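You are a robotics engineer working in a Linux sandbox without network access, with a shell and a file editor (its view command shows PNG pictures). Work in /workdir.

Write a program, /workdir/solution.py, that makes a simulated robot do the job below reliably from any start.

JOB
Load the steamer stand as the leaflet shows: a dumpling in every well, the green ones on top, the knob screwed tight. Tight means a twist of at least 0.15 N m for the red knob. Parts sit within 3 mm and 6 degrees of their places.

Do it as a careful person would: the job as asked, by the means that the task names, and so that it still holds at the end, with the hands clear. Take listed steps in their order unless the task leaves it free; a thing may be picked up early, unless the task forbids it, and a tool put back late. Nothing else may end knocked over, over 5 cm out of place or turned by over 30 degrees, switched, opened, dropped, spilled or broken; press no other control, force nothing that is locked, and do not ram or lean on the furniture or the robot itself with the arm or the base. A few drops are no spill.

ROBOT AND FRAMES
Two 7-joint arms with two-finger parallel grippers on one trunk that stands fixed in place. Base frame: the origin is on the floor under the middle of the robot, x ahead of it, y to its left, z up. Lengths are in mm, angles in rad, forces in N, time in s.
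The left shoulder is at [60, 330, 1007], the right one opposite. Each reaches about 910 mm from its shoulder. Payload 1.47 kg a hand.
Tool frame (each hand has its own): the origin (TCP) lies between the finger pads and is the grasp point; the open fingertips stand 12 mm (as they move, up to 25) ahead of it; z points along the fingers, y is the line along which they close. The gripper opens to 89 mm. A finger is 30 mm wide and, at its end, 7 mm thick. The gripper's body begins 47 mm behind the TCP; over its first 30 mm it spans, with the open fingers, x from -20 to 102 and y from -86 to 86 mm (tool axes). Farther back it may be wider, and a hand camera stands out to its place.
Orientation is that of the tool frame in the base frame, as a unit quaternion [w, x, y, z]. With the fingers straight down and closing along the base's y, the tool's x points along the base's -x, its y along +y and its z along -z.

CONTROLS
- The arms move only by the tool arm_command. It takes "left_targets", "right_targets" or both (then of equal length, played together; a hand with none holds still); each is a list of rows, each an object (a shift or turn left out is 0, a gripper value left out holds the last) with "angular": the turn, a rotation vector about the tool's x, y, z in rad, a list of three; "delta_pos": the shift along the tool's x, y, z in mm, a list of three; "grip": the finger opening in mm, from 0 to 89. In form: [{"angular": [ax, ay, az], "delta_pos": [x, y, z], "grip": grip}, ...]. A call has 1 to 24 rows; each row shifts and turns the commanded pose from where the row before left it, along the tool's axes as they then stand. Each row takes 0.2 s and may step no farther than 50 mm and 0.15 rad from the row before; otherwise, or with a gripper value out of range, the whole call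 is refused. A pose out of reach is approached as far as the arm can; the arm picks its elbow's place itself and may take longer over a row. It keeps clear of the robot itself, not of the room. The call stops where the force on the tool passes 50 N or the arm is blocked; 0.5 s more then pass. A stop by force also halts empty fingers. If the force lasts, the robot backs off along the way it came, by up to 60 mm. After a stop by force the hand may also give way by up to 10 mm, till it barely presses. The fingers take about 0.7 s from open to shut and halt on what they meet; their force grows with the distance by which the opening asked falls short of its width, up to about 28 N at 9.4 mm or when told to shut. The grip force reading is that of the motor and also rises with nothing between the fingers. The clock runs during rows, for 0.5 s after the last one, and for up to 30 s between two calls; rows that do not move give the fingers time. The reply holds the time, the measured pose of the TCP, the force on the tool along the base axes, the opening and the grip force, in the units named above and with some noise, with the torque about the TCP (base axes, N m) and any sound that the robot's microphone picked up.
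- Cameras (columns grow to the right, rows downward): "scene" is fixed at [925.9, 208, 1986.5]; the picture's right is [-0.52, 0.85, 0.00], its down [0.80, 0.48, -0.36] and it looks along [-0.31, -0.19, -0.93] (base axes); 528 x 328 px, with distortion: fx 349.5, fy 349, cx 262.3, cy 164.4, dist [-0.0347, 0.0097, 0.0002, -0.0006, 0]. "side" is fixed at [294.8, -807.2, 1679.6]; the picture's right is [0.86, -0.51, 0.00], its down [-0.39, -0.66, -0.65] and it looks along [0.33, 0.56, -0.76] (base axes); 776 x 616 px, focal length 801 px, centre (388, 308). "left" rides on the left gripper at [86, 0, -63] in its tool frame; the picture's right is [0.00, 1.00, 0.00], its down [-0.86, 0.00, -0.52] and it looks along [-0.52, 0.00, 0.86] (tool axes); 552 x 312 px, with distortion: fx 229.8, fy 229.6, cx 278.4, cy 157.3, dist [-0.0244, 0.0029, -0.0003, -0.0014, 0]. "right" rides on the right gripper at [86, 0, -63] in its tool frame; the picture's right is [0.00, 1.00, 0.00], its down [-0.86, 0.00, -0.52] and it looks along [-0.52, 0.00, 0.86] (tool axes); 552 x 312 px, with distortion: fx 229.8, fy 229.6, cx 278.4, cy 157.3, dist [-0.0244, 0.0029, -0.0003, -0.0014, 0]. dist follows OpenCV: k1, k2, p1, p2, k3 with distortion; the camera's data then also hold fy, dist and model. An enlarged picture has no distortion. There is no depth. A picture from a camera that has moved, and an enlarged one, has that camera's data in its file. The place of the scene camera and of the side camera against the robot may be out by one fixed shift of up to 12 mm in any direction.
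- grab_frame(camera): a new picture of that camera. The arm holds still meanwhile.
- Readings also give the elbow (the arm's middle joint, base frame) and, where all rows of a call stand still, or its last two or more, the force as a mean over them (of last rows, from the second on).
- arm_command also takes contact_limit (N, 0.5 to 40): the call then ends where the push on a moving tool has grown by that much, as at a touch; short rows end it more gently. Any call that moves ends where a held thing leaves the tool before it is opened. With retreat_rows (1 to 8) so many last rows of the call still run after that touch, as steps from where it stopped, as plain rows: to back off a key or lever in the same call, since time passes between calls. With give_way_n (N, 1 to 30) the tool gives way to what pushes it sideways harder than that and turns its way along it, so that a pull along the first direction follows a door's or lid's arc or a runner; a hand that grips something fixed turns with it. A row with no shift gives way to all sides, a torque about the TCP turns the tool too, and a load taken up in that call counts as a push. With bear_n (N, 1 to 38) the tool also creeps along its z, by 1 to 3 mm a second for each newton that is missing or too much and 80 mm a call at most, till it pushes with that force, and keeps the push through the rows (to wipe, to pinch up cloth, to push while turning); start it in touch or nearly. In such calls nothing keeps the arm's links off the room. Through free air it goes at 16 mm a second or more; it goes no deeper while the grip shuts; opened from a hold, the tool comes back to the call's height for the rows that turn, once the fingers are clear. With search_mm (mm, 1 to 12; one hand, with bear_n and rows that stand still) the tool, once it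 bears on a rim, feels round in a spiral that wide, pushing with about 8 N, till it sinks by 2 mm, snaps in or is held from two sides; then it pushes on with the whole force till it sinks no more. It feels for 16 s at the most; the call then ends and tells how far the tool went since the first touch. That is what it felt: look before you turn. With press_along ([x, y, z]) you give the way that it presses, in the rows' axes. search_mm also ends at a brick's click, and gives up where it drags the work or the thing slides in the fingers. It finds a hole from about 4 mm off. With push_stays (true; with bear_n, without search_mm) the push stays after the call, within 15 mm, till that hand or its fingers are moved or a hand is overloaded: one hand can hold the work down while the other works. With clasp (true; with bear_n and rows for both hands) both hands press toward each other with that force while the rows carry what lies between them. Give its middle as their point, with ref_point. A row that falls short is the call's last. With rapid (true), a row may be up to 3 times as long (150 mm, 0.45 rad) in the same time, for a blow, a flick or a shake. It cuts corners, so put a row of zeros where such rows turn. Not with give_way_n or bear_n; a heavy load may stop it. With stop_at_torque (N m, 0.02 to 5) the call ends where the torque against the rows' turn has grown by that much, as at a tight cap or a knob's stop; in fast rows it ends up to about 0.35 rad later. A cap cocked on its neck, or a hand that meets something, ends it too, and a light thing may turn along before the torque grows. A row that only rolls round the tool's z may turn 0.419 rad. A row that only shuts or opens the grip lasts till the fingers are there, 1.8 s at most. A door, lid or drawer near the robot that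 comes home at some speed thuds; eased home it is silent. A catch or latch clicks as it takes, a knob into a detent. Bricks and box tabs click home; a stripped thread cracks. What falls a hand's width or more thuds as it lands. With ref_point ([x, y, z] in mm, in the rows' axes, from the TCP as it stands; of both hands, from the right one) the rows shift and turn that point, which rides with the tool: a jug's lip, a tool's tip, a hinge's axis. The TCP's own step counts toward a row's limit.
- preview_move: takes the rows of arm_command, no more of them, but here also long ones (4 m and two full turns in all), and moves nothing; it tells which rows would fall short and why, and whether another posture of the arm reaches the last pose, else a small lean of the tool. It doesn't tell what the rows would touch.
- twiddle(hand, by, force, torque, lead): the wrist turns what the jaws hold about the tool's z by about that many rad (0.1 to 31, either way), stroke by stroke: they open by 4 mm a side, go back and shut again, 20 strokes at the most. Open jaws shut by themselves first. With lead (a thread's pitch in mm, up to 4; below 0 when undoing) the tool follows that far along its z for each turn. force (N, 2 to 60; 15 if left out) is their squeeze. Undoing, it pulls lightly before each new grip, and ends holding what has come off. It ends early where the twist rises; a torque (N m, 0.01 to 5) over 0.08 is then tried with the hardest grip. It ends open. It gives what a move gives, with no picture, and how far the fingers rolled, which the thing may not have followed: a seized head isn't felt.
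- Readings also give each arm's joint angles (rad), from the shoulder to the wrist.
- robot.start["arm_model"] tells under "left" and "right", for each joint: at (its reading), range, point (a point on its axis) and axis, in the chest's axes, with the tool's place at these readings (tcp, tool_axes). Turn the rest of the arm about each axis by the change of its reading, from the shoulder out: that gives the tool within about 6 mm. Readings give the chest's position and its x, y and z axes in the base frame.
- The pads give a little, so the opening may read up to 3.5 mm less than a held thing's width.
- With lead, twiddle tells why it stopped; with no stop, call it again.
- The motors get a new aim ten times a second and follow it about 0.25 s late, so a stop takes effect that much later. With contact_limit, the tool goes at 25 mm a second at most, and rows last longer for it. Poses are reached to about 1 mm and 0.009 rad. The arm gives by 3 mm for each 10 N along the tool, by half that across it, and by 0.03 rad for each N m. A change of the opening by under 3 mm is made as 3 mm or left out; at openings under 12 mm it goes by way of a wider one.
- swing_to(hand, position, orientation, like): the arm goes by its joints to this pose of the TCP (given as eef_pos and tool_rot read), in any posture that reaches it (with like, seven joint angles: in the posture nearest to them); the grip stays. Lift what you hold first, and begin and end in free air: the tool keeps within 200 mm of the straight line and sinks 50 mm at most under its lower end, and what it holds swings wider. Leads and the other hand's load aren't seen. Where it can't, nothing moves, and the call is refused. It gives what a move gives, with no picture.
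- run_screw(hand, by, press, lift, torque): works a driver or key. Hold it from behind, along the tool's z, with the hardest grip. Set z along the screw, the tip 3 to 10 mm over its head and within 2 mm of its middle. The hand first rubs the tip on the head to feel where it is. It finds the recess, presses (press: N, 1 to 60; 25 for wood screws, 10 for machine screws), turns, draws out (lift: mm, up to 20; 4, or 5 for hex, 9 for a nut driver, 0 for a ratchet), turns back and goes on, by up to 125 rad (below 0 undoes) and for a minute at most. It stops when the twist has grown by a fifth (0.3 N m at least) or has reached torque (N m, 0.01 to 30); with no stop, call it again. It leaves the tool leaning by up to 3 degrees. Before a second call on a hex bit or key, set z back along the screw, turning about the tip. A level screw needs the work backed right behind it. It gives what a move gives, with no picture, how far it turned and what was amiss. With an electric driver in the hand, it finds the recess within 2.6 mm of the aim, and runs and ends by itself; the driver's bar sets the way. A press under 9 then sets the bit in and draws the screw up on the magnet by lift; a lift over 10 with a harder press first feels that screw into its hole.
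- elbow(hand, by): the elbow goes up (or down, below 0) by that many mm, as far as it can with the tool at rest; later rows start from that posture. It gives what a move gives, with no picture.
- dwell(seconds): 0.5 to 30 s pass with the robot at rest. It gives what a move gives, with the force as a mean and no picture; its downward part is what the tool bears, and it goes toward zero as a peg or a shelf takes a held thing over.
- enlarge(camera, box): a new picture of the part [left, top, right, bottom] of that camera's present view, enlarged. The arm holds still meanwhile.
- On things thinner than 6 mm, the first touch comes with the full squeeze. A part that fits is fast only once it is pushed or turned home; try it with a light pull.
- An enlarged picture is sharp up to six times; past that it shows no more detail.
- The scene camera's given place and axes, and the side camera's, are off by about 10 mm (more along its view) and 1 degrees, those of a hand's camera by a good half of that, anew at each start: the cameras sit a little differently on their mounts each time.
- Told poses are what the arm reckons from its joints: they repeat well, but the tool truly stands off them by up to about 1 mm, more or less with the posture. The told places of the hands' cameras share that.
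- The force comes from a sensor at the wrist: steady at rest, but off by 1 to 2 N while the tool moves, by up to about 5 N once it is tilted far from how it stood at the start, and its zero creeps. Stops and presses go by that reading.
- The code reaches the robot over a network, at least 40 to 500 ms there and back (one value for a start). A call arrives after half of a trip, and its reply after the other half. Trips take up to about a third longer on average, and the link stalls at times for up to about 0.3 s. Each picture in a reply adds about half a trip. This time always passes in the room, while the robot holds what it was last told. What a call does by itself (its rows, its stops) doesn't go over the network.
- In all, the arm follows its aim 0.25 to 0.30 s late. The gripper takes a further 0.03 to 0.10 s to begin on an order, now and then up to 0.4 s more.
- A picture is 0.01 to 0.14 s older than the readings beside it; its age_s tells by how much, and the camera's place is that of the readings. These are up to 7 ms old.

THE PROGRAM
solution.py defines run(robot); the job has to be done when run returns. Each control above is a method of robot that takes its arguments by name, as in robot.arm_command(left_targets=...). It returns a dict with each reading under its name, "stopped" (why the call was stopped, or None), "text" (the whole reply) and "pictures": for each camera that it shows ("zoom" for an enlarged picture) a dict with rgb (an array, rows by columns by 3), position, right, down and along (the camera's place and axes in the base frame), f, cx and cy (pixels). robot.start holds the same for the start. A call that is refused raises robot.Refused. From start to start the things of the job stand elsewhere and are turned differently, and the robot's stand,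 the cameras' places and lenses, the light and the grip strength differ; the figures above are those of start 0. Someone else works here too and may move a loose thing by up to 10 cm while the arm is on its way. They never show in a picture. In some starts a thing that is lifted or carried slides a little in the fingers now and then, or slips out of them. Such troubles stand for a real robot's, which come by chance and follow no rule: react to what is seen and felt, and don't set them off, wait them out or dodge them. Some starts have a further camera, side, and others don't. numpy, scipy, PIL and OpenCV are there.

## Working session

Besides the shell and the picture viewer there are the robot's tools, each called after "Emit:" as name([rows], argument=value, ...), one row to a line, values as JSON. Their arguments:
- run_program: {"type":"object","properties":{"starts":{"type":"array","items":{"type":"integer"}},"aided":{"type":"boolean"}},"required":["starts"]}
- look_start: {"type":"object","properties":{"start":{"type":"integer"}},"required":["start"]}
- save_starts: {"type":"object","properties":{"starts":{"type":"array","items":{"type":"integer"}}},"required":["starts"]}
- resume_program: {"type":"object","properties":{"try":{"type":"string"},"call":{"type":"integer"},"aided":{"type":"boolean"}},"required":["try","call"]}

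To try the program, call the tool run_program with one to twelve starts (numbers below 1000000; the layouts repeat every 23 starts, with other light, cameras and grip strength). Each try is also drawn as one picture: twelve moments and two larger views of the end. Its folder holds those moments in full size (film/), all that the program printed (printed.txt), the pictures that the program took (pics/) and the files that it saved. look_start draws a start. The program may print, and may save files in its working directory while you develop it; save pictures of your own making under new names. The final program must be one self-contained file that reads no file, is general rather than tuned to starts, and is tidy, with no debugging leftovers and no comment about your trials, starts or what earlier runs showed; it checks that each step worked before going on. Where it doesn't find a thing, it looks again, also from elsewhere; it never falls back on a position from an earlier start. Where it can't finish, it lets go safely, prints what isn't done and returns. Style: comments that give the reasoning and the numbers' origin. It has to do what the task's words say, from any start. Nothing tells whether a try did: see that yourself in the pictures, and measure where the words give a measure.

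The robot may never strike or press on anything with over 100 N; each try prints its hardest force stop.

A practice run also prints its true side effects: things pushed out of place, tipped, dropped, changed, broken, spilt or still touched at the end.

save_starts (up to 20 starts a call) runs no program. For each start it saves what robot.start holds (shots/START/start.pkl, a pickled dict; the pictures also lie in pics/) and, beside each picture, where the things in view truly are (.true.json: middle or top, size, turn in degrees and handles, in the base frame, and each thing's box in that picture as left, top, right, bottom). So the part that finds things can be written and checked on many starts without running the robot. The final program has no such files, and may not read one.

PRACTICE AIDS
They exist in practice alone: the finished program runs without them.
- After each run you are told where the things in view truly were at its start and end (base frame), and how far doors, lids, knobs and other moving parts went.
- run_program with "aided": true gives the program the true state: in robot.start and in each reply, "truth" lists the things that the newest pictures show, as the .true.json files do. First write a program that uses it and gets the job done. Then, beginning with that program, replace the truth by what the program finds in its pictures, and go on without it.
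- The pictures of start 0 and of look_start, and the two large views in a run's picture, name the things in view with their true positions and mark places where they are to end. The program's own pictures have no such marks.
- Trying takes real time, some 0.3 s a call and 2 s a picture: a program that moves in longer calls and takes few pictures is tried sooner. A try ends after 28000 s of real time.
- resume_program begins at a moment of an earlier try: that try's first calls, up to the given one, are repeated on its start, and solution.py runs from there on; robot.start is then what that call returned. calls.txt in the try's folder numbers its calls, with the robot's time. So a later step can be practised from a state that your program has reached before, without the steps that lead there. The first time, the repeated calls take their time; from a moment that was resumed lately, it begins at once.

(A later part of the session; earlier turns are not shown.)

```bash
cd /workdir && grep -n -i -B14 -A14 "does not go" runs/041_start157/dbg.txt | cut -c1-220 | head -70; echo ------; grep -n -i -B12 -A14 "as it should" runs/041_start150/dbg.txt | cut -c1-220 | head -60
```

```text
145-   !! left stopped in row 7 (left hand): the force on the tool changed by as much as was asked; the commanded pose now li [] [635.4  60.  963.9] [-0.6  1.4  0.7]
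146-  enter [-2.82 -1.03] False [-2.9  -1.27 -4.35] [-0.6  1.4  0.7] [-0.3  1.2]
147-   settle [ 0.21 -1.22 -0.95] [-0.39  1.28  0.35] [ 0.21 -0.92  0.45] 
148-   !! left stopped in row 12 (left hand): the force on the tool changed by as much as was asked; the commanded pose now l [] [636.1  60.5 963.7] [-0.1  0.7  1.1]
149-   !! left stopped in row 7 (left hand): the force on the tool changed by as much as was asked; the commanded pose now li [] [635.7  61.  963.8] [-0.4  0.6  0.7]
150-  enter [-3.01 -0.25] False [-2.6  -0.27 -4.45] [-0.4  0.6  0.7] [-0.1  0.4]
151-   settle [-0.53 -0.91 -0.85] [ 0.57  0.19 -0.25] 
152-   !! left stopped in row 12 (left hand): the force on the tool changed by as much as was asked; the commanded pose now l [] [639.7  58.6 963.2] [0.3 0.1 1.1]
153-   !! left stopped in row 6 (left hand): the force on the tool changed by as much as was asked; the commanded pose now li [] [639.   57.8 963.6] [-0.1  0.5  0.5]
154-  enter [ 0.52 -2.95] False [ 0.7  -3.47 -4.65] [-0.1  0.5  0.5] [-0.2  0.4]
155-   settle [-0.   -0.24 -0.85] [-0.   -0.34  0.05] 
156-   !! left stopped in row 13 (left hand): the force on the tool changed by as much as was asked; the commanded pose now l [] [641.2  60.8 963.3] [-0.2  0.3  0.7]
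157-   !! left stopped in row 7 (left hand): the force on the tool changed by as much as was asked; the commanded pose now li [] [641.   59.9 963.2] [0.5 0.3 1. ]
158-  enter [ 2.3  -1.93] False [ 2.7  -1.37 -5.05] [0.5 0.3 1. ] [0.9 0.3]
159:!!! Step 8: the plate does not go over the rod.
160-  rim [-10.85  -0.19   0.13] 0.85 <[ 0.06 -1.13  0.63] 0 -91.0>
161-  rod [-0.24  0.15  0.  ] 0.77 [628.82 -10.98 932.  ]
162-  held [-1.44 69.56 28.79] moved [-1.26  0.41 -1.01] turn [-1.01 -9.41 -1.09] 24 6.1 <[-0.76 -0.88  0.39] 11 -91.0>
163-   settle [-0.78 -0.62 -0.64] [ 0.52  0.18 -0.24] 
164-  held [-1.73 69.45 29.01] moved [-0.29 -0.11  0.22] turn [0.27 0.06 0.05] 24 6.1 <[-0.63 -0.91  0.9 ] 1 -90.0>
165-  enter [0. 0.] True [  0.22   0.88 -10.94] [-0.1 -0.1 -1. ] [ 0.2 -0.2]
166-  down [ 0.22 -0.32  0.86] [-0.3 -0.3 -0.3]
167-  seated [0.17 0.05 0.75] 16 tilt 0.2 yaw 44.7 <[-0.   -0.93  1.25] 0 -90.0>
168-9 wheat dumpling right [ 608. -416.  784.] tilt 0 pitch 0 [ 5.   0.  24.4] ('final', np.float64(867.5), 0) mark -1.6 clock 524.8
169-  hover [-0.11  0.82  0.  ] 0.91 <[-0.14  0.24  0.5 ] 0 168.0>
170-   settle [ 0.54  0.56 -0.3 ] [ 0.54 -0.64  0.7 ] [-0.36  0.66 -0.3 ] 
171-  grip 34.9 2.0 err [-0.26  0.96  0.4 ]
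172-  vents 45.0 11
173-  held [ 5.39  0.07 17.28] moved [ 0.2   0.07 -1.04] turn [-0.9   1.07 -0.  ] 0.89 34.9 <[-0.55  0.72  0.94] 0 -152.0>
------
264-  rod [-0.32  0.18  0.  ] 0.91 [577.41  -9.47 932.  ]
265-  held [ 0.46  0.05 23.95] moved [ 0.34  0.05 -0.03] turn [0.17 0.14 0.03] 0.95 19.6 <[ 0.11 -0.37  0.19] 0 -123.0>
266-   settle [ 0.99 -0.41 -0.83] [-0.41 -0.61  0.07] [0.19 0.29 0.17] 
267-  enter [0. 0.] True [  0.59   0.19 -10.23] [ 1.  -0.1  0.4] [0.3 0.2]
268-  down [0.39 0.39 1.17] [ 1.3 -0.1  0.3]
269-  seated [-0.19  0.42  0.43] 0.86 tilt 0.0 yaw 45.3 <[ 0.23 -0.05  0.43] 0 -119.0>
270-  inspect knob [680.13 -45.89 784.  ] tilt 0 0 match 0.93 0.85 
271-20 knob right [680. -46. 784.] tilt 0 pitch 20 [-5.   0.  24.7] ('aside', array([ 480., -130.,  784.]), 0) mark -1.1 clock 1358.3
272-  hover [-0.23 -0.41  0.03] 0.92 
273-   settle [-0.3 -0.6  0.6] [ 0.4  0.2 -0.3] 
274-  grip 31.6 27.2 err [ 0.8 -0.1 -0.3]
275-  held [-4.28  0.11 29.97] moved [0.54 0.11 4.05] turn [-1.91 13.21  0.7 ] 0.39 31.6 
276:!!! Step 20: the knob is not in the fingers as it should be.
277-  held [-4.45  0.11 29.26] moved [0.37 0.11 3.34] turn [-1.51 10.34  0.55] 0.45 31.6 
278-   settle [-0.08  0.99 -0.95] [0.72 0.19 0.35] [-0.58  0.09  0.05] 
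279-  lowered [-0.88 -0.21  1.25] [-0.3  0.5  0.4]
280-  inspect knob [ 477.69 -128.07  784.  ] tilt 0 0 match 0.98 0.89 
281-20 knob right [ 478. -128.  784.] tilt 0 pitch 0 [ 0.   0.  24.7] ('final', np.float64(943.0), 0) mark -0.0 clock 1419.5
282-  hover [ 0.07 -0.03 -0.  ] 0.97 
283-   settle [-1.35 -0.9   0.23] [ 0.75 -0.2   0.23] [-0.05  0.6  -0.07] 
284-  grip 31.1 28.1 err [-0.35  0.5   0.63]
285-  rim [-0.23  0.54  0.24] 1.0 <[0.56 0.83 0.74] 0 -90.0>
286-  rod [-0.2   0.08  0.01] 0.93 [577.36  -9.1  932.01]
287-  held [ 0.73  0.06 26.84] moved [0.17 0.06 0.04] turn [0.1  0.71 0.  ] 0.97 31.1 <[ 13.81   0.34 132.76] 0 89.0>
288-   settle [ 0.07  0.16 -0.25] 
289-   !! right stopped in row 9 (right hand): the force on the tool changed by as much as was asked; the commanded pose now l [] [577.6  -8.7 978.5] [0.2 0.  0.1]
290-   !! right stopped in row 7 (right hand): the force on the tool changed by as much as was asked; the commanded pose now l [] [576.9  -8.7 974.3] [-0.4 -0.6  1. ]
```

```bash
cd /workdir && sed -n 118,146p runs/041_start157/dbg.txt | cut -c1-200; sed -n 420,800p solution.py
```

```text
  enter [-0.75 -1.3 ] False [-0.9  -1.47 -4.85] [-0.4  0.   0.2] [-0.3  0.1]
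   settle [-0.25 -0.87  0.15] [ 0.15  0.43 -0.45] 
   !! left stopped in row 12 (left hand): the force on the tool changed by as much as was asked; the commanded pose now l [] [639.6  60.3 963. ] [0.3 0.3 0.4]
   !! left stopped in row 6 (left hand): the force on the tool changed by as much as was asked; the commanded pose now li [] [639.3  60.4 963.5] [0.1 0.6 0.3]
  enter [ 0.75 -1.3 ] False [ 1.   -0.87 -4.75] [0.1 0.6 0.3] [0.1 0.3]
   settle [-0.5  -0.37 -0.35] [ 0.4  -0.57  0.15] [-0.4   0.73 -0.45] 
   !! left stopped in row 12 (left hand): the force on the tool changed by as much as was asked; the commanded pose now l [] [641.5  61.9 963.2] [-0.1  0.7  0.7]
   !! left stopped in row 6 (left hand): the force on the tool changed by as much as was asked; the commanded pose now li [] [641.7  61.6 962.5] [0.1 0.6 0.6]
  enter [3. 0.] False [ 3.4   0.33 -5.75] [0.1 0.6 0.6] [0.3 0.4]
   settle [-0.5  -0.29  0.05] 
   !! left stopped in row 11 (left hand): the force on the tool changed by as much as was asked; the commanded pose now l [] [640.3  63.6 963.7] [-0.2  0.6  0.3]
   !! left stopped in row 7 (left hand): the force on the tool changed by as much as was asked; the commanded pose now li [] [640.8  63.8 962.5] [-0.1  0.4  0.8]
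  enter [2.3  1.93] False [ 2.5   2.53 -5.75] [-0.1  0.4  0.8] [0.1 0.1]
   settle [-1.03 -0.82 -0.15] [ 0.27 -0.02 -0.25] 
   !! left stopped in row 12 (left hand): the force on the tool changed by as much as was asked; the commanded pose now l [] [639.7  64.6 963.3] [-0.2  0.3  0.7]
   !! left stopped in row 6 (left hand): the force on the tool changed by as much as was asked; the commanded pose now li [] [638.9  65.  963. ] [0.  0.  0.4]
  enter [0.52 2.95] False [ 0.6   3.73 -5.25] [0.  0.  0.4] [ 0.1 -0.4]
   settle [-0.1  -1.06  0.35] [-0.    0.14 -0.85] [-0.1   0.24 -0.05] 
   !! left stopped in row 13 (left hand): the force on the tool changed by as much as was asked; the commanded pose now l [] [637.3  64.2 962.5] [0.  0.4 1.1]
   !! left stopped in row 6 (left hand): the force on the tool changed by as much as was asked; the commanded pose now li [] [636.7  64.7 963. ] [-0.2  0.9  1. ]
  enter [-1.5  2.6] False [-1.6   3.43 -5.25] [-0.2  0.9  1. ] [0.1 0.6]
   settle [ 0.01 -0.39 -0.55] 
   !! left stopped in row 10 (left hand): the force on the tool changed by as much as was asked; the commanded pose now l [] [636.2  62.  964.3] [-0.4  0.8  0.6]
   !! left stopped in row 7 (left hand): the force on the tool changed by as much as was asked; the commanded pose now li [] [635.3  61.9 963.6] [-0.3  0.7  1.1]
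  enter [-2.82  1.03] False [-3.    0.63 -4.65] [-0.3  0.7  1.1] [-0.1  0.6]
   settle [ 0.61  0.26 -0.65] [-0.39  0.66 -0.05] [-0.09 -0.74 -0.15] 
   !! left stopped in row 12 (left hand): the force on the tool changed by as much as was asked; the commanded pose now l [] [635.8  59.1 963.3] [0.2 0.4 0.9]
   !! left stopped in row 7 (left hand): the force on the tool changed by as much as was asked; the commanded pose now li [] [635.4  60.  963.9] [-0.6  1.4  0.7]
  enter [-2.82 -1.03] False [-2.9  -1.27 -4.35] [-0.6  1.4  0.7] [-0.3  1.2]
    def raw_tone(self):
        red, green, blue = np.moveaxis(np.log(self.rgb + 4), -1, 0)
        return np.dstack([red - green, blue - green, green])

    @cached_property
    def tone(self):
        """Log of red/green, of blue/green and of green, each less the board's: free of cast and exposure."""
        return self.raw_tone - self.camera.tint.astype(np.float32)

    @cached_property
    def contrast(self):
        """Change of tone across two pixels."""
        steps = [cv2.Sobel(self.raw_tone, -1, *d, scale=0.25) * TONE_WEIGHTS for d in ((1, 0), (0, 1))]
        return np.sqrt((np.square(steps)).sum((0, 3)))


def sample(image, uv):
    """Bilinear values of an image at pixel places of any shape."""
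    flat = uv.reshape(-1, 2).astype(np.float32)
    padded = np.pad(flat, ((0, 256 - len(flat) % 256), (0, 0))).reshape(-1, 256, 2)       # remap wants a picture
    values = cv2.remap(image, padded, None, cv2.INTER_LINEAR, borderMode=cv2.BORDER_REPLICATE)
    return values.reshape(-1, *image.shape[2:])[:len(flat)].reshape(uv.shape[:-1] + image.shape[2:])


def peak_place(values, places, width):
    """Sub-sample place of the highest peak in each row, from the peak's upper half."""
    top = values.argmax(-1)[..., None]
    weight = np.clip(values - 0.5 * values.max(-1, keepdims=True), 0, None)
    weight = weight * (abs(np.arange(values.shape[-1]) - top) <= width) + 1e-9
    return (weight * places).sum(-1) / weight.sum(-1)


class Camera:
    """A hand camera.  It sits some 6 mm and 0.6 degrees off its told pose, far too much for threading
    a part onto the rod, so its true pose is worked out from the outlines of the fingers."""

    WIDTH, HEIGHT = 552, 312

    def __init__(self, arm):
        self.arm = arm
        self.lens = arm.robot.start["pictures"][arm.name]
        self.told_place = np.array([86.2, 0.0, -63.3])
        self.place, self.axes = self.told_place, CAMERA_AXES
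        self.tint = np.array([0.3, -0.3, 4.4])      # the board's tone, until it has been measured

    def shoot(self, box):
        box = np.clip(np.round(box), 0, [self.WIDTH, self.HEIGHT] * 2).astype(int).tolist()
        reply = self.arm.robot.enlarge(camera=self.arm.name, box=box)
        picture = reply["pictures"]["zoom"]
        view = View(picture, self, self.arm.gap)
        return view

    def sight(self, point, p, R):
        """With the tool in this pose: a point in the camera's axes, and its pixel in the whole view."""
        d = (R.T @ (point - p) - self.place) @ self.axes
        return d, np.array([self.lens["cx"], self.lens["cy"]]) + self.lens["f"] * d[:2] / d[2]

    def shoot_at(self, point, radius):
        """A picture of all within `radius` of a point."""
        d, middle = self.sight(point, self.arm.at, self.arm.at_R)
        half = np.clip(self.lens["f"] * radius * np.linalg.norm(d) / d[2] ** 2, 24, 155)
        middle = np.clip(middle, half, np.array([self.WIDTH, self.HEIGHT]) - half)
        return self.shoot(np.r_[middle - half, middle + half])

    def pose_for(self, point, distance, yaw, slant):
        """Tool pose that looks at a point from this far, `slant` degrees off the vertical."""
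        R = attitude(yaw, np.asarray(slant) - CAMERA_LEAN)
        return point - distance * apply(R, self.axes[:, 2]) - apply(R, self.place), R

    @staticmethod
    def finger_edges(shut, side):
        """Points on one finger's outline (tool frame), the edges' directions and their outward sides."""
        edges = [((15, 2.6, 0), (15, 5.2, 0), (0, 0, 1), 5),                           # tip
                 ((17.4, 5.95, -4), (17.4, 5.95, -12 if shut else -9), (0, 1, 0), 8)]  # blade
        if shut:
            edges += [((9.1, 12.85, -15), (9.1, 12.85, -36), (0, 1, 0), 20)]           # backing
        else:
            edges += [((10, 0, 0), (-10, 0, 0), (0, -1, 0), 12),                       # pad's end
                      ((-14.5, 0, -5), (-14.5, 0, -28), (0, -1, 0), 20)]               # pad's far side
        origin = np.array([0, 0, 23.15] if shut else [0, 44.43, 10.97])
        rows = [(origin + point, np.subtract(b, a), out) for a, b, out, n in edges for point in np.linspace(a, b, n)]
        return np.swapaxes(np.array(rows) * [1, side, 1], 0, 1)

    def calibrate(self):
        """Fit the camera's pose to the open and the shut fingers.  Returns the share of their outline that matches."""
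        arm = self.arm
        arm.grip(0)
        shut = self.shoot([200, 170, 356, 270])
        self.told_place = arm.at_R.T @ (shut.picture["position"] - arm.at)
        arm.grip(89)
        views = [(shut, True, -1), (shut, True, 1),
                 (self.shoot([60, 180, 230, 312]), False, -1), (self.shoot([326, 180, 496, 312]), False, 1)]
        return self.fit_fingers(views)

    def fit_fingers(self, views):
        """Each view comes with whether the fingers were shut, and which of them it shows."""
        def pixels(view, points, x):
            d = (points - x[..., None, :3]) @ Rotation.from_rotvec(x.reshape(-1, 6)[0, 3:]).as_matrix() @ CAMERA_AXES
            return view.centre + view.f * d[..., :2] / d[..., 2:]

        def outline(view, edges, x):
            points, along, out = edges
            uv = pixels(view, points, x)
            normal = unit((pixels(view, points + 0.01 * along, x) - uv)[:, ::-1] * [1, -1])
            return uv, normal * np.sign(((pixels(view, points + 0.1 * out, x) - uv) * normal).sum(1))[:, None]

        views = [(view, view.rgb.mean(2), self.finger_edges(shut, side)) for view, shut, side in views]
        # First the shift alone, on a grid: the fingers are darker than whatever lies behind them.
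        x = np.r_[self.told_place, 0, 0, 0]
        grid = x + np.pad(np.mgrid[-18:19:1.2, -18:19:1.2, -18:19:1.2].reshape(3, -1).T, ((0, 0), (0, 3)))
        score = 0
        for view, grey, edges in views:
            normal, uv, dim = outline(view, edges, x)[1][::2], pixels(view, edges[0][::2], grid), np.log(grey + 15)
            score = score + np.clip(sample(dim, uv + 6 * normal) - sample(dim, uv - 6 * normal), 0, 0.5).sum(1)
        x = grid[score.argmax()]
        # Then all six degrees of freedom, on edges sought ever closer to the model's.
        for reach in (12, 12, 8, 5, 4):
            found = []
            for view, grey, edges in views:
                uv, normal = outline(view, edges, x)
                t = np.arange(-reach, reach + 0.1, 0.25)
                profile = sample(grey, uv[:, None] + t[:, None] * normal[:, None])
                rise = profile[:, 4:] - profile[:, :-4]
                offset = peak_place(rise / (profile[:, :-4] + 30) if reach > 5 else rise, t[2:-2], 9)
                good = (rise.max(1) > 4) & view.holds(uv, 8)
                found.append((view, edges[0][good], (uv + offset[:, None] * normal)[good], normal[good]))
            if min(len(points) for _, points, _, _ in found) < 12:
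                return 0.0
            fit = least_squares(lambda x: np.concatenate([((pixels(v, P, x) - uv) * n).sum(1) for v, P, uv, n in found]),
                                x, loss="soft_l1", f_scale=0.3, x_scale=[1, 1, 1, 0.01, 0.01, 0.01])
            x = fit.x
        self.place, self.axes = x[:3], Rotation.from_rotvec(x[3:]).as_matrix() @ CAMERA_AXES
        return (abs(fit.fun) < 0.8).sum() / sum(len(edges[0]) for _, _, edges in views)


# ----------------------------------------------------------------------------------------------
# The parts, and how their outlines are fitted to pictures
# ----------------------------------------------------------------------------------------------
# Colours, as tests on View.tone: a is redness, b blueness and l lightness, all 0 for the board.
def is_wheat(a, b, l):
    return (a > -0.27) & (a < -0.09) & (a + b > -0.10) & (a + b < 0.08) & (l > -0.7)


def is_green(a, b, l):
    return (a < -0.33) & (a + b < -0.40)


def is_brass(a, b, l):
    return (b < -0.42) & (a > -0.22) & (a < 0.45)


def is_black(a, b, l):
    return (l < -0.05) & (b > 0.19) & (a < -0.12) & (a + b > -0.03) | (l < -1.2) & (a + b > -0.2) & (a < 0.3)


def is_red(a, b, l):
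    return (a > 0.40) & (b < 0.30 + 0.15 * a)


def is_steel(a, b, l):
    return (a < -0.13) & (b > 0.15) & (a + b > -0.07) & (l > -0.2)


def is_cloth(a, b, l):
    return (a < -0.10) & (a > -0.40) & (a + b < -0.06)


def is_wood(a, b, l):
    return (a > -0.13) & (a < 0.22) & (abs(b) < 0.30)


def lathe(profile, spacing=6.0):
    """Points about this far apart on the surface that a profile sweeps round the z axis."""
    steps = [np.linspace(a, b, math.ceil(math.dist(a, b) / spacing), endpoint=False) for a, b in zip(profile, profile[1:])]
    return np.concatenate([ring(r, max(round(2 * math.pi * r / spacing), 1)) + UP * h
                           for r, h in [*np.concatenate(steps), profile[-1]]])


@dataclass(eq=False)
class Kind:
    """A part of round section.  Each piece is a convex profile of (radius, height) pairs."""
    name: str
    pieces: list
    colour: object = None
    trust: tuple = (0.25, -0.25)       # what a mm of its colour, and of another, counts towards being inside

    def __post_init__(self):
        self.radius, self.height = np.concatenate(self.pieces).max(0)
        self.rings = [np.concatenate([ring(r, 48) + UP * (h - self.height / 2) for r, h in piece])
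                      for piece in self.pieces]
        self.shell = np.concatenate([lathe([(0, piece[0][1]), *piece, (0, piece[-1][1])])
                                     for piece in self.pieces]) - UP * self.height / 2


BUN = [[(14, 0), (17.4, 4.7), (18.8, 10.6), (17.7, 17), (14.4, 22.6), (7.9, 27), (0, 29)]]
WHEAT, GREEN = Kind("wheat dumpling", BUN, is_wheat, (0.04, -0.08)), Kind("green dumpling", BUN, is_green)
SHORT = Kind("short spacer", [[(10, 0), (10, 22)]], is_black, (0.15, 0.0))      # their sides mirror the board
LONG = Kind("long spacer", [[(10, 0), (10, 38)]], is_brass, (0.15, 0.0))
KNOB = Kind("knob", [[(10.4, 0), (10.4, 17)], [(15.7, 17), (15.7, 28.5), (14.4, 30)]], is_red)
PLATE = Kind("plate", [[(73, 17)]], is_steel)      # the rim alone: the wall below it mirrors the table
FOOT = Kind("stand", [[(63.5, 5), (0, 12)]], is_steel)
ROD = Kind("rod", [[(4, 0), (4, 10.7), (2.8, 12)]])                    # its threaded end
DUMPLINGS, SPACERS = (WHEAT, GREEN), (SHORT, LONG)
WELLS = ring(43, 4) + UP * (4 - PLATE.height / 2)                      # their floors, from a plate's centre
VENTS = np.array([well + ring(8, 6, bearing(well)) for well in WELLS])  # six dark holes in each
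PLATE.shell = np.concatenate([lathe([(71, 0), (73.5, 17), (70, 17), (69, 5)]), lathe([(11, HUB), (6, HUB)]),
                              *(well + UP * PLATE.height / 2 + ring(21, 22) + UP * 4 for well in WELLS)]) - UP * PLATE.height / 2
FOOT.shell = np.concatenate([lathe([(64, 5), (10, 12)], 8), lathe([(4.2, 12), (4.2, 169)], 5)]) - UP * FOOT.height / 2


@dataclass(eq=False)
class Thing:
    kind: Kind
    centre: np.ndarray         # half way up its axis
    frame: np.ndarray          # z is its axis
    match: float = 0.0         # the share of its outline that the pictures bore out
    sure: bool = False         # whether it is known which way up it lies
    misses: int = 0            # how often the hand has failed to take it
    moves: int = 0             # how often it has been set aside

    @property
    def axis(self):
        return self.frame[:, 2]

    def place(self, points):
        return self.centre + points @ self.frame.T

    def carried(self, p, R):
        """Where it is in the base frame, if it is given in a frame of this pose."""
        return replace(self, centre=p + R @ self.centre, frame=R @ self.frame)

    def seen_from(self, p, R):
        return self.carried(-R.T @ p, R.T)

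    def moved(self, x, match=0.0):
        """Shifted by x[:3] and turned by the rotation vector x[3:]."""
        return replace(self, centre=self.centre + x[:3], frame=Rotation.from_rotvec(x[3:]).as_matrix() @ self.frame, match=match)

    def bottom(self):
        return self.place(self.kind.shell)[:, 2].min()


def standing(kind, point, floor, yaw=0.0):
    return Thing(kind, np.r_[point[:2], floor + kind.height / 2], turn(UP, yaw))


def outline(view, thing, count=72):
    """Visible points on a thing's silhouette: in space, in the picture, and their outward normals."""
    hulls, rows = [], []
    for rings in thing.kind.rings:
        points = thing.place(rings)
        uv = view.project(points)
        order = cv2.convexHull(uv.astype(np.float32), returnPoints=False)[:, 0]
        hulls.append(np.c_[points, uv][np.r_[order, order[0]]])
    loops = list(hulls)
    facing = unit(view.C - thing.centre) @ thing.axis
    if thing.kind in (SHORT, LONG, ROD) and abs(facing) > 0.65:      # a flat end's rim stands out all round
        end = slice(-48, None) if facing > 0 else slice(0, 48)
        order = cv2.convexHull(uv[end].astype(np.float32), returnPoints=False)[:, 0]
        loops.append(np.c_[points, uv][end][np.r_[order, order[0]]])
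    for hull in loops:
        steps = np.diff(hull, axis=0)
        along = np.r_[0, np.cumsum(np.hypot(steps[:, 3], steps[:, 4]) + 1e-6)]
        t = (np.arange(count) + 0.5) / count * along[-1]
        i = np.searchsorted(along, t) - 1
        row = np.c_[hull[i] + steps[i] * ((t - along[i]) / np.diff(along)[i])[:, None], unit(steps[i][:, [4, 3]] * [1, -1])]
        for other in hulls if len(hulls) > 1 else []:
            if other is not hull:
                contour = other[:, 3:].astype(np.float32)
                row = row[[cv2.pointPolygonTest(contour, tuple(uv), True) < -1 for uv in row[:, 3:5]]]
        rows.append(row)
    rows = np.concatenate(rows)
    rows = rows[view.shows(rows[:, 3:5])]
    return rows[:, :3], rows[:, 3:5], rows[:, 5:]


def seek_edges(view, kind, uv, normal, scale, reach):
    """Along each normal, the likeliest edge within `reach` mm: its offset in mm and its strength, 0..1."""
    t = np.arange(-math.ceil(reach * scale) - 3, math.ceil(reach * scale) + 3.1, 0.5)
    lines = uv[:, None] + t[:, None] * normal[:, None]
    aside = normal[:, None, ::-1] * [1, -1]
    tone = sum(sample(view.tone, lines + k * aside) for k in (-1, 0, 1)) / 3
    step = np.linalg.norm((tone[:, 4:] - tone[:, :-4]) * TONE_WEIGHTS, axis=-1)
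    strength, t = step / (step + 0.15), t[2:-2]
    score = strength - 0.1 * abs(t) / (reach * scale) - 9 * (abs(t) > reach * scale)
    if kind.colour:
        inside = kind.colour(*np.moveaxis(tone[:, 2:-2], -1, 0))
        score += np.cumsum(np.where(inside, *kind.trust), 1) * 0.5 / scale
    if kind is WHEAT:      # it is as pale as flour and cloth, but smooth: its edge is the first from inside
        score[:, 7:] -= np.maximum.accumulate(strength, 1)[:, :-7]
    best = score.argmax(1)
    near = abs(np.arange(len(t)) - best[:, None]) <= 4
    # Halfway up a step is found in plain intensities; logarithms would pull it towards the dark side.
    plain = sample(view.rgb, lines)
    rise = np.linalg.norm(plain[:, 3:-1] - plain[:, 1:-3], axis=-1)
    return peak_place(rise * near, t, 4) / scale, (strength * near).max(1)


def fit_outline(views, guess, slack, reaches=(6, 4, 2, 1.2), tolerance=0.6, axes=np.eye(3)):
    """Move and tilt a thing until its silhouettes lie on the pictures' edges.

    `slack` says how far it may plausibly be from the guess: mm along the three axes, then degrees of tilt."""
    thing = replace(guess, match=0.0)
    firmness = np.eye(6) / math.radians(slack[3]) ** 2
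    firmness[:3, :3] = axes / np.square(slack[:3]) @ axes.T
    for reach in reaches:
        rows, offsets, weights = [], [], []
        for view in views:
            points, uv, normal = outline(view, thing)
            if len(uv) >= 12:
                scale = float(view.scale(thing.centre))
                offset, strength = seek_edges(view, thing.kind, uv, normal, scale, reach)
                out = np.c_[normal, -((uv - view.centre) * normal).sum(1) / view.f] @ view.A.T
                out *= (view.scale(points) / scale)[:, None]
                rows.append(np.c_[out, np.cross(points - thing.centre, out)])
                offsets.append(offset)
                weights.append(np.clip((strength - 0.2) / 0.2, 0, 1))
        if not rows:
            return thing
        rows, offsets, weights = map(np.concatenate, (rows, offsets, weights))
        strayed = np.r_[thing.centre - guess.centre, np.cross(guess.axis, thing.axis)]
        x = np.zeros(6)
        for spread in np.maximum(reach * np.array([1, 0.5, 0.3, 0.2, 0.2]), 0.3):
            w = weights / (1 + ((offsets - rows @ x) / spread) ** 2) ** 2       # edge points err by about 1 mm
            x = np.linalg.solve(rows.T @ (w[:, None] * rows) + firmness + np.diag([0, 0, 0, 3, 3, 3]),
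                                rows.T @ (w * offsets) - firmness @ strayed)
        thing = thing.moved(x, (weights / (1 + ((offsets - rows @ x) / tolerance) ** 4)).mean())
    return thing


def best_loop(scores):
    """One column in each row of a table that closes on itself, so that scores are high and jumps small."""
    jumps, total, steps = np.arange(-6, 7), 0 * scores[0], []
    for row in np.vstack([scores] * 3):       # three laps, so that the middle one joins up
        options = np.array([np.roll(total, jump) - 0.012 * jump ** 2 for jump in jumps])
        steps.append(jumps[options.argmax(0)])
        total = options.max(0) + row
    path = [total.argmax()]
    for step in steps[:0:-1]:
        path.append((path[-1] - step[path[-1]]) % len(total))
    return np.array(path[::-1][len(scores):2 * len(scores)])


def tangent_planes(view, centre):
    """Trace a dumpling within 5 mm of `centre`.  Returns the normals of planes that touch it and pass
    through the camera, and how far they lie from `centre`."""
    sight, radii = unit(centre - view.C), np.arange(10, 25, 0.1)
    rays = ring(1, 120) @ swing(sight).T
    points = centre + radii[:, None] * rays[:, None]
    tone = np.mean([sample(view.tone, view.project(points + aside * np.cross(sight, rays)[:, None]))
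                    for aside in np.linspace(-0.4, 0.4, 5)], 0)
    step = np.linalg.norm((np.roll(tone, 2, 1) - np.roll(tone, -2, 1)) * TONE_WEIGHTS, axis=-1)
    shown = view.shows(view.project(points))
    strength = step / (step + 0.1) * shown * (abs(radii - 17.5) < 7.2)
    # Its inside is smooth, so an edge counts less if another lies between it and the middle.
    inner = np.maximum.accumulate(strength * (radii > 12), 1)
    path = best_loop(strength - 0.5 * np.pad(inner, ((0, 0), (8, 0)))[:, :-8])
    seen = ndimage.minimum_filter1d(shown[np.arange(len(rays)), path], 5, mode="wrap")
    extent = (rays[seen] @ rays[seen].T * radii[path[seen]]).max(1, initial=0)
    normals = unit(rays[seen] - np.outer(extent / np.linalg.norm(centre - view.C), sight))
    return normals, normals @ (view.C - centre)


def weigh_axes(view, centre, axes):
    """How well a dumpling with each of these axes matches its silhouette (0..1), and where its centre then is."""
    normals, extents = tangent_planes(view, centre)
    if len(normals) < 40:
        return np.zeros(len(axes)), np.tile(centre, (len(axes), 1))
    rises = np.linspace(-1, 1, 801)
    support = (np.c_[np.sqrt(1 - rises ** 2), rises] @ (np.array(BUN[0]) - [0, WHEAT.height / 2]).T).max(1)
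    excess, sight = extents - np.interp(axes @ normals.T, rises, support), unit(centre - view.C)
    fits = np.ones_like(excess)
    for _ in range(4):      # the shift is free, as arm and camera err by more than the shapes differ
        firmness = np.einsum("ak,ki,kj->aij", fits ** 2, normals, normals) + 0.3 * np.outer(sight, sight)
        shifts = apply(np.linalg.inv(firmness), (fits ** 2 * excess) @ normals)
        fits = 1 / (1 + ((excess - shifts @ normals.T) / 0.4) ** 2)
    return fits.mean(1), centre + shifts


def fit_part(view, guess, slack):
    """A small part's place from one close view, its height and the way it lies being known."""
```

```bash
cd /workdir && sed -n 800,1200p solution.py
```

```text
    """A small part's place from one close view, its height and the way it lies being known."""
    fit = fit_outline([view], guess, (slack, slack, 0.3, 0.3))
    if guess.kind in DUMPLINGS:        # round shapes are traced more truly than they are fitted, unless partly hidden
        (match,), (centre,) = weigh_axes(view, fit.centre, fit.axis[None])
        if match > min(fit.match, 0.65):
            fit = replace(fit, centre=view.at_height(view.project(centre), guess.centre[2]), match=match)
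    # A spacer mirrors what is round it, so its outline alone may have to do.
    return fit if coloured_share([view], fit) > 0.3 or fit.kind in SPACERS and fit.match > 0.6 else replace(fit, match=0.0)


def coloured_share(views, thing):
    """How much of the thing's inside has its kind's colour."""
    shares = []
    for view in views:
        uv = outline(view, thing)[1]
        middle = view.project(thing.centre)
        uv = np.concatenate([middle + k * (uv - middle) for k in (0.6, 0.7, 0.8)])
        uv = uv[view.shows(uv)]
        smooth = sample(view.contrast, uv) < 0.08 + 0.08 / view.scale(thing.centre)
        shares.append(thing.kind.colour(*sample(view.tone, uv).T) & (smooth | (thing.kind is not WHEAT)))
    return np.concatenate(shares + [[False]]).mean()


def dark_spots(view, scale):
    """Centres of the spots that are of a vent's size (2.4 mm) and darker than all round them."""
    grey = view.rgb.mean(2)
    around = cv2.morphologyEx(grey, cv2.MORPH_CLOSE, disc(2.5 * scale))
    dark = 1 - grey / (around + 1)
    count, labels, stats, _ = cv2.connectedComponentsWithStats((dark > 0.2).astype(np.uint8))
    size, area = stats[:, 2:4].max(1) / scale, stats[:, 4] / scale ** 2
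    keep = np.nonzero((area > 0.5) & (size < 5) & (np.arange(count) > 0))[0]
    return np.reshape(ndimage.center_of_mass(dark - 0.15, labels, keep), (-1, 2))[:, ::-1]


def fit_vents(views, guess, slack, reach=12.0):
    """Fit a plate's pose to its vents, sought within `reach` mm of the guess.  Its match is their count.

    `slack`: mm along x, y and z, degrees of tilt and of yaw."""
    pairs = []
    for view in views:
        spots = dark_spots(view, float(view.scale(guess.centre)))
        for vents in VENTS if len(spots) >= 4 else []:
            uv, scale = view.project(guess.place(vents)), view.scale(guess.place(vents[0]))
            shifts = (spots[:, None] - uv).reshape(-1, 2)
            shifts = shifts[np.linalg.norm(shifts, axis=1) < reach * scale]
            if len(shifts):
                miss, nearest = cKDTree(spots).query(uv + shifts[:, None])
                best = np.minimum(miss, 2 * scale).sum(1).argmin()
                hit = miss[best] < 2 * scale
                if hit.sum() >= 4:          # a hexagon that is off by one side shares two corners only
                    pairs.append((view, vents[hit], spots[nearest[best, hit]], scale))
    if not pairs:
        return replace(guess, match=0)
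    firmness = 1 / np.r_[slack[:3], np.radians([slack[3], slack[3], slack[4]])]
    errors = lambda x: np.concatenate([(v.project(guess.moved(x).place(P)) - uv) / s for v, P, uv, s in pairs])
    x = least_squares(lambda x: np.r_[errors(x).ravel(), 0.3 * firmness * x], np.zeros(6), loss="soft_l1",
                      f_scale=0.3, x_scale=[1, 1, 1, 0.02, 0.02, 0.02]).x
    return guess.moved(x, (np.linalg.norm(errors(x), axis=1) < 1.2).sum())


def disc(radius):
    return cv2.getStructuringElement(cv2.MORPH_ELLIPSE, (2 * max(round(radius), 1) + 1,) * 2)


# ----------------------------------------------------------------------------------------------
# What lies where
# ----------------------------------------------------------------------------------------------
SMALL = (WHEAT, GREEN, SHORT, LONG, KNOB)


def colour_mask(view, colour):
    return colour(*np.moveaxis(view.tone, -1, 0))


def thick_spots(mask, least, spacing):
    """Pixel places (column, row) and radii of the largest circles that fit a mask, at least `spacing` apart."""
    depth = cv2.distanceTransform(np.pad(mask, 1).astype(np.uint8), cv2.DIST_L2, 5)[1:-1, 1:-1]
    spots = []
    while depth.max() >= least:
        _, radius, _, place = cv2.minMaxLoc(depth)
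        spots.append((np.array(place, float), radius))
        cv2.circle(depth, place, round(max(spacing, 1.4 * radius)), 0, -1)
    return spots


def blobs(view, kind, scale, nearer):
    """Pixels at which a part of this kind may be, at this scale or up to so many times nearer."""
    mask = colour_mask(view, kind.colour) & (view.covered < 0.5)
    if kind is WHEAT:
        mask &= view.contrast < 0.10 + 0.15 / scale
    mask = cv2.morphologyEx(mask.astype(np.uint8), cv2.MORPH_OPEN, disc(scale))
    # Highlights and bores leave holes.
    mask = ndimage.binary_fill_holes(cv2.morphologyEx(mask, cv2.MORPH_CLOSE, disc((0 if kind is WHEAT else 3) * scale)))
    if kind in (WHEAT, GREEN):
        return [uv for uv, radius in thick_spots(mask, 9 * scale, 26 * scale) if radius < 24 * scale * nearer]
    count, _, stats, centres = cv2.connectedComponentsWithStats(mask.astype(np.uint8))
    return [centres[i] for i in range(1, count) if 130 < stats[i, 4] / scale ** 2 < 1600 * nearer ** 2]


def best_pose(views, kind, point, floors, enough):
    """The pose that explains the pictures best, of a part near `point` that rests at one of these heights."""
    def each(thing, slack):      # views from different postures disagree by a millimetre, so each may shift it
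        fits = [fit_outline([view], thing, slack, (2, 1.2)) for view in views]
        return replace(thing, match=np.mean([fit.match for fit in fits]))

    def resting(frame, floor):
        guess = Thing(kind, point * [1, 1, 0], frame)
        return replace(guess, centre=guess.centre + UP * (floor - guess.bottom()))

    upright = max((each(fit_outline(views, resting(np.eye(3), floor), (10, 10, 0.1, 0.1), (9, 6, 4, 2)), (1, 1, 0.3, 0.1))
                   for floor in floors), key=lambda fit: fit.match)
    upright.frame = np.eye(3)
    if upright.match > enough:
        return upright
    starts = ([(90, yaw) for yaw in range(0, 180, 45)] if kind in (SHORT, LONG) else
              [(90, yaw) for yaw in range(0, 360, 45)] + [(180, 0)] if kind is KNOB else
              [(tilt, yaw) for tilt in (30, 71, 159) for yaw in range(0, 360, 90)])
    fits = [fit_outline(views, resting(turn(heading(yaw), tilt), min(floors)), (10, 10, 3, 30), (9, 6, 4, 2, 1.2))
            for tilt, yaw in starts]
    fits = [each(fit_outline(views, fit, (10, 10, 3, 30), (2, 1.2)), (1, 1, 1, 0.1))
            for fit in sorted(fits, key=lambda fit: -fit.match)[:4]]
    best = max(fits, key=lambda fit: fit.match)
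    return best if best.match > upright.match + 0.05 and tilt_of(best.axis) > 10 else upright


def dumpling_pose(views, guess):
    """A dumpling's pose from its silhouettes, and by how much that matches better than any quite other one."""
    rises = np.linspace(1, -1, 3000)       # axes 4 degrees apart on a golden spiral, the first upright
    axes = heading(137.508 * np.arange(len(rises))) * np.sqrt(1 - rises ** 2)[:, None] + np.outer(rises, UP)
    sightings = []
    for view in views:
        sight = unit(guess.centre - view.C)
        near = fit_outline([view], guess, (10, 10, 0.5, 0.1), (12, 8, 4), axes=swing(sight))
        near.centre = weigh_axes(view, near.centre, guess.axis[None])[1][0]
        matches, centres = weigh_axes(view, near.centre, axes)
        if matches.max() > 0.6 and coloured_share([view], near) > 0.25:
            sightings.append((matches, centres, np.eye(3) - np.outer(sight, sight)))
    if not sightings:
        return replace(guess, match=0.0), 0.0
    matches = np.mean([matches for matches, _, _ in sightings], 0)
    # Other things being equal, it lies on one of the three sides that bear it on level ground.
    marks = matches + 0.05 * np.exp(-np.square((tilt_of(axes)[:, None] - [0, 71, 159]) / 8)).max(1)
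    best = 0 if marks[0] > marks.max() - 0.03 or tilt_of(axes[marks.argmax()]) < 12 else marks.argmax()
    centre = np.linalg.solve(sum(across for _, _, across in sightings) + 0.02 * np.eye(3),
                             sum(across @ centres[best] for _, centres, across in sightings) + 0.02 * guess.centre)
    fit = replace(guess, centre=centre, frame=swing(axes[best]), match=matches[best])
    return fit, (marks[best] - marks[axes @ axes[best] < 0.8].max()) * (len(sightings) > 1)


class Table:
    """The board's outline and the furniture round it, worked out from views from above."""

    HALF = np.array([124.0, 500.0])      # half the board's size
    CELL = 2.5
    GRID = np.stack(np.meshgrid(np.arange(300, 1000, CELL), np.arange(-850, 850, CELL), indexing="ij"), -1)

    def chart(self, views, colour, z):
        """For each cell of the plane at this height, the share of the views that show this colour there."""
        points = np.dstack([self.GRID, np.full(self.GRID.shape[:2], z)])
        votes, seen = np.zeros((2, *points.shape[:2]))
        for view in views:
            uv = view.project(points)
            shown = view.shows(uv)
            seen += shown
            votes += shown * sample(colour_mask(view, colour).astype(np.float32), uv)
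        return votes / np.maximum(seen, 1)

    def discs(self, views, kind, floor, hints=()):
        """Steel discs of this kind's size that rest at this height, each with the views that show it.

        A loaded plate shows little steel, so the places in `hints` are tried in any case."""
        steel = (self.chart(views, is_steel, floor + kind.height) > 0.4).astype(np.uint8)
        steel = ndimage.binary_fill_holes(cv2.morphologyEx(steel, cv2.MORPH_CLOSE, disc(2)))
        found = []
        spots = thick_spots(steel, 40 / self.CELL, 100 / self.CELL)
        for place in [self.GRID[int(row), int(column)] for (column, row), _ in spots] + list(hints):
            guess = standing(kind, place, floor)
            near = [view for view in views if view.holds(view.project(guess.centre), -30)]
            found.append((fit_outline(near, guess, (30, 30, 0.3, 2), (20, 14, 8, 4, 2), 1.5), near))
        return sorted(found, key=lambda pair: -pair[0].match)

    def find_plates(self, views):
        """The plates that lie on the table: discs with vents."""
        plates = [max((fit_vents(near, replace(rim, frame=rim.frame @ turn(UP, yaw)), (10, 10, 4, 6, 20))
                       for yaw in range(0, 90, 15)), key=lambda fit: fit.match)
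                  for rim, near in self.discs(views, PLATE, BOARD_Z)]
        return [replace(plate, sure=True) for plate in plates if plate.match >= 14 and plate.centre[2] < BOARD_Z + 25]

    def find_board(self, views):
        """The board is wood with cloth beyond its far edge and its ends.  (The floor before it looks like wood.)"""
        evidence = (self.chart(views, is_wood, BOARD_Z) - self.chart(views, is_cloth, BOARD_Z)).astype(np.float32)
        offsets = np.moveaxis(np.mgrid[-80:81, -220:221], 0, -1) * self.CELL
        best = -np.inf
        for angle in np.arange(-5, 5.1, 0.5):
            axes = turn(UP, angle)[:2, :2]
            across, along = np.moveaxis(offsets @ axes, -1, 0)
            inside = np.minimum(self.HALF[0] - across, self.HALF[1] - abs(along))
            template = (np.clip(inside / 2, -1, 1) * (abs(inside) < 25) + 0.1 * (inside > 25)) * (across > -self.HALF[0])
            _, score, _, (column, row) = cv2.minMaxLoc(cv2.filter2D(evidence, -1, template, borderType=cv2.BORDER_CONSTANT))
            if score > best:
                best, self.middle, self.axes = score, self.GRID[row, column], axes

    def inset(self, points):
        """How far points lie inside the board's outline; below 0 if outside."""
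        return np.minimum(*np.moveaxis(self.HALF - abs((points[..., :2] - self.middle) @ self.axes), -1, 0))

    def before(self, points):
        """How far points lie before the board's near edge, where the table ends too."""
        return -self.HALF[0] - (points[..., :2] - self.middle) @ self.axes[:, 0]

    def floor(self, points, margin=0.0):
        return np.where(self.inset(points) > -margin, BOARD_Z, CLOTH_Z)

    def is_open(self, view, point):
        """Whether a point lies on the board or amid bare cloth, not on furniture or beyond the table."""
        around = point * [1, 1, 0] + UP * CLOTH_Z + ring(30, 24)
        around = around[view.shows(view.project(around))]
        bare = (self.inset(around) > 0) | is_cloth(*sample(view.tone, view.project(around)).T)
        return self.inset(point) > -5 or self.before(point) < 10 and bare.sum() > 0.3 * len(around)

    def floors(self, point):
        """What a part at this place may rest on: near the board's edge, either."""
        return sorted({float(self.floor(point, -20)), float(self.floor(point, 20))})

    def find_parts(self, views, tier=None):
        """The small parts on the board, on the cloth and on the stand's top plate, the surest first."""
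        sightings = []
        for view in views:
            scale = float(view.scale(view.at_height(view.centre, BOARD_Z + 10)))
            for kind in SMALL:
                for uv in blobs(view, kind, scale, 1.6 if tier else 1.0):
                    floors = self.floors(view.at_height(uv, BOARD_Z + 12))
                    if tier:
                        off = [apart(view.at_height(uv, z), tier.centre)
                               for z in np.linspace(tier.centre[2] + 10, BOARD_Z + 50, 4)]
                        if off[0] < PLATE.radius - 8:
                            floors = [tier.place(WELLS[0])[2]]
                        elif min(off) < PLATE.radius - 8:      # a glimpse of a lower tier
                            continue
                    point = view.at_height(uv, floors[-1] + kind.height * (0.5 if kind in (WHEAT, GREEN) else 0.7))
                    if view.holds(uv, 11 * scale) and (floors[0] > BOARD_Z or self.is_open(view, point)):
                        thing = best_pose([view], kind, point, floors, 0.72)
                        share = coloured_share([view], thing)
                        if thing.match > 0.55 and share > 0.45:
                            sightings.append(thing)
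        found = []
        for thing in sorted(sightings, key=lambda thing: -thing.match):
            if all(apart(thing.centre, other.centre) > 18 for other in found):
                same = [s for s in sightings if s.kind is thing.kind and np.linalg.norm(s.centre - thing.centre) < 16]
                chances = sum(view.holds(view.project(thing.centre), 20 * view.scale(thing.centre)) for view in views)
                found.append(replace(thing, match=thing.match - 0.12 * max(chances - len(same), 0)))
        return sorted(found, key=lambda thing: -thing.match)

    def ceiling(self, points):
        """Views from above say little of heights, so these are bounded by what was measured of the furniture:
        the cup and the rolling board are low, the bowls behind them 115 mm high, the leaflet leans back by 30 degrees."""
        across, along = np.moveaxis((points[..., :2] - self.middle) @ self.axes, -1, 0)
        beyond = across - self.HALF[0] - 36
        return CLOTH_Z + np.maximum(np.where((beyond > 0) & (along > -330), 126, 48), 1.75 * beyond)

    def find_furniture(self, views, things):
        """Points on all beside the board that no line of sight to bare cloth, or to a part, has cleared."""
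        masks = []
        for view in views:
            scale = float(view.scale(view.at_height(view.centre, BOARD_Z)))
            pixels = np.dstack(np.meshgrid(*map(np.arange, view.size)))
            other = (~colour_mask(view, is_cloth) & (self.inset(view.at_height(pixels, BOARD_Z)) < -5)).astype(np.uint8)
            for thing in (t for t in things if self.inset(t.centre) < t.kind.radius + 20):
                hull = cv2.convexHull(view.project(thing.place(thing.kind.shell * 1.1)).astype(np.int32))
                own = cv2.fillConvexPoly(np.zeros_like(other), hull, 1)
                if own.any():       # furniture may stand before a part of it
                    shown = cv2.dilate(own & colour_mask(view, thing.kind.colour), disc(2 * scale))
                    other[(own > 0) & ndimage.binary_fill_holes(shown)] = 0
            # Shadows leave slivers only.  Those go, and the corners of larger things stay.
            other &= cv2.dilate(cv2.erode(other, disc(5 * scale)), disc(7 * scale))
            count, labels, stats, _ = cv2.connectedComponentsWithStats(other)
            white = np.bincount(labels.ravel(), (colour_mask(view, is_steel) | colour_mask(view, is_wheat)).ravel())
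            flour = (stats[:, 4] < 2500 * scale ** 2) & (white > 0.6 * stats[:, 4])
            other[flour[labels]] = 0
            masks.append(cv2.morphologyEx(other, cv2.MORPH_CLOSE, disc(4 * scale)))
        points = []
        for step, low, high in (4, 0, 48), (10, 40, 250):       # finely where the fingers go
            cells = np.moveaxis(np.mgrid[350:1050:step, -800:800:step, low + step / 2:high:step], 0, -1) + UP * CLOTH_Z
            solid = (self.inset(cells) < -6) & (self.before(cells) < 0) & (cells[..., 2] < self.ceiling(cells))
            for view, mask in zip(views, masks):
                uv = view.project(cells[solid])
                solid[solid.copy()] = ~view.shows(uv) | (sample(mask, uv) > 0)
            points.append(cells[solid & ~ndimage.binary_erosion(solid, border_value=1)])
        edge = np.concatenate([np.linspace(a, b, 200) for a, b in zip([(-1, -1), (-1, 1), (1, 1), (1, -1)],
                                                                     [(-1, 1), (1, 1), (1, -1), (-1, -1)])])
        self.furniture = np.concatenate(points)
        self.rim = np.c_[self.middle + (edge * self.HALF) @ self.axes.T, np.full(len(edge), BOARD_Z - 3)]


def measure_tint(camera, views):
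    """The board's tone tells a camera's cast and exposure.

    Board and cloth are the commonest pair of hues that differ by 0.24 in red and 0.12 in blue, under any cast."""
    tones = np.concatenate([view.raw_tone[::4, ::4].reshape(-1, 3) for view in views])
    edges = np.arange(-1.5, 1.5, 0.02)
    counts = ndimage.gaussian_filter(np.histogram2d(tones[:, 0], tones[:, 1], [edges, edges])[0], (1.5, 3))
    pairs = counts * np.roll(counts, (12, -6), (0, 1))
    hue = edges[list(np.unravel_index(pairs.argmax(), pairs.shape))] + 0.01
    camera.tint = np.median(tones[(abs(tones[:, :2] - hue) < (0.13, 0.25)).all(1)], 0)
    for view in views:
        view.__dict__.pop("tone", None)


# ----------------------------------------------------------------------------------------------
# Choosing how to hold a part and how to get there
# ----------------------------------------------------------------------------------------------
@dataclass
class Grip:
    top: float          # height above the part's foot up to which its sides are parallel enough to hold
    bites: tuple        # how far below that the fingertips may reach
    waist: float        # the height at which it is widest
    width: float        # the gap that reads while it is held
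    closed: float       # the opening to ask for
    opening: float      # the opening that passes it


# A dumpling dents from 7 N on; an opening of 34 mm squeezes it with about 2 N.
GRIPS = {**dict.fromkeys(DUMPLINGS, Grip(16, (8, 6), 12.5, 34.8, 34, 46)),
         SHORT: Grip(22, (12, 9, 6), 11, 19, 0, 28), LONG: Grip(38, (15, 10, 6), 19, 19, 0, 28),
         KNOB: Grip(28.5, (12, 8), 23, 30.5, 0, 40), PLATE: Grip(17, (12,), 17, 6, 0, 14)}
ROD_GRIP = Grip(ROD.height, (14,), 0, 7.5, 0, 24)
ROOMY = 6.0        # clearance beyond which more is no better: three times the error of eye and arm together
CLEARANCES = (4, 2, 0.5, -1.5)      # what is settled for, in turn; the hand's model is 1.5 mm oversize
BACK = 70.0        # how far short of its goal the hand halts to look
LOW = 45.0         # how high parts are carried: just over the tallest one, since what falls from high up rolls far


@dataclass(eq=False)
class Hold:
    """A way to hold a part: the fingers close across its axis and lean by `pitch` against it."""
    pitch: float
    height: float       # where the fingertips cross the axis, above the part's centre
    spot: tuple         # that place in the tool frame
    cost: float
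    grip: Grip
    endwise: bool = False       # the fingers close along its axis instead

    def poses(self, centres, frames):
        R = frames @ attitude(0, self.pitch) @ turn(UP, 90 * self.endwise)
        return centres + self.height * frames[..., 2] - R @ self.spot, R


def holds_for(kind):
    """The holds worth trying, the plainest and firmest first."""
    grip = GRIPS[kind]
    tip = fingertip(grip.width)
    if kind is PLATE:       # by the rim, on either side of the hand
        return [Hold(0, grip.top - grip.bites[0] - kind.height / 2, (0, side * 72, tip), 0, grip) for side in (1, -1)]
    holds = []
    for pitch in (0, 10, -10, 20, -20, 28, -28, 34, -36, 40, -44, -52, -60):
        for bite in grip.bites:
            for x in (0, 5, -5, 10, -10):
                # The pad touches along the axis, from the fingertip to the part's top or the pad's side.
                length = min(bite, (14 - x * np.sign(pitch)) / max(abs(math.sin(math.radians(pitch))), 0.01))
                if length >= 5:
                    cost = abs(pitch) / 25 + (x / 10) ** 2 + 2 * (1 - length / grip.bites[0])
                    holds.append(Hold(pitch, grip.top - bite - kind.height / 2, (x, 0, tip), cost, grip))
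    if kind is KNOB:        # far up the fingers, for a rod at the end of the arm's reach
        holds += [Hold(0, grip.top - bite - kind.height / 2, (0, 0, tip), bite / 40, grip) for bite in (18, 24)]
    # A part that has fallen over can also be taken round its waist, from any side, to be turned.
    for pitch in (side * angle for angle in (50, 60, 71, 90, 105, 120, 135, 159, 180) for side in (1, -1)):
        for depth, x in (7, 0), (4, 0), (5, 7), (5, -7):
            cost = 2.5 + (7 - depth) / 4 + abs(x) / 14
            holds.append(Hold(pitch, grip.waist - kind.height / 2, (x, 0, tip - depth), cost, grip))
            if kind in SPACERS and x * pitch > 0 and abs(pitch) < 140:      # or by one end, if the other is hemmed in
                holds.append(Hold(pitch, kind.height / 2 - 5, (x, 0, tip - depth), 4, grip))
    if kind not in DUMPLINGS:       # or between its ends, if something lies close along its side
        ends = replace(grip, width=kind.height - 1, opening=kind.height + 6)
        for x, depth, lean in product((0, 8, -8, 13, -13), (5, 2), (0, 5, -5)):
            cost = 5 + abs(x) / 14 - depth / 5 + abs(lean) / 10
            holds.append(Hold(90 + lean, 0, (x, 0, fingertip(ends.width) - depth), cost, ends, True))
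    return sorted(holds, key=lambda hold: hold.cost)


HOLDS = {kind: holds_for(kind) for kind in GRIPS}


def within(columns, low, high):
    return ((columns > low) & (columns < high)).all(-2)


class Room:
    """Answers how much room an arm has in given poses."""

    def __init__(self, table, things):
        self.table = table
        self.points = np.concatenate([table.furniture, table.rim] + [t.place(t.kind.shell) for t in things])
        self.columns = np.ascontiguousarray(self.points.T, np.float32)

    def clearance(self, arm, ps, Rs, boxes, enough=ROOMY):
        """For each pose, the least distance from these boxes to anything, up to `enough`."""
        tips = ps[:, None] + corners(boxes).reshape(-1, 3) @ np.swapaxes(Rs, 1, 2)
        # Heights are known better than outlines, so the table may come 3 mm closer.
        least = np.minimum((tips[..., 2] - self.table.floor(tips, 3)).min(1) + 3, enough)
        low, high = (boxes[:, k::2].T[..., None].astype(np.float32) for k in (0, 1))
        for start in range(0, len(ps), 24):
```

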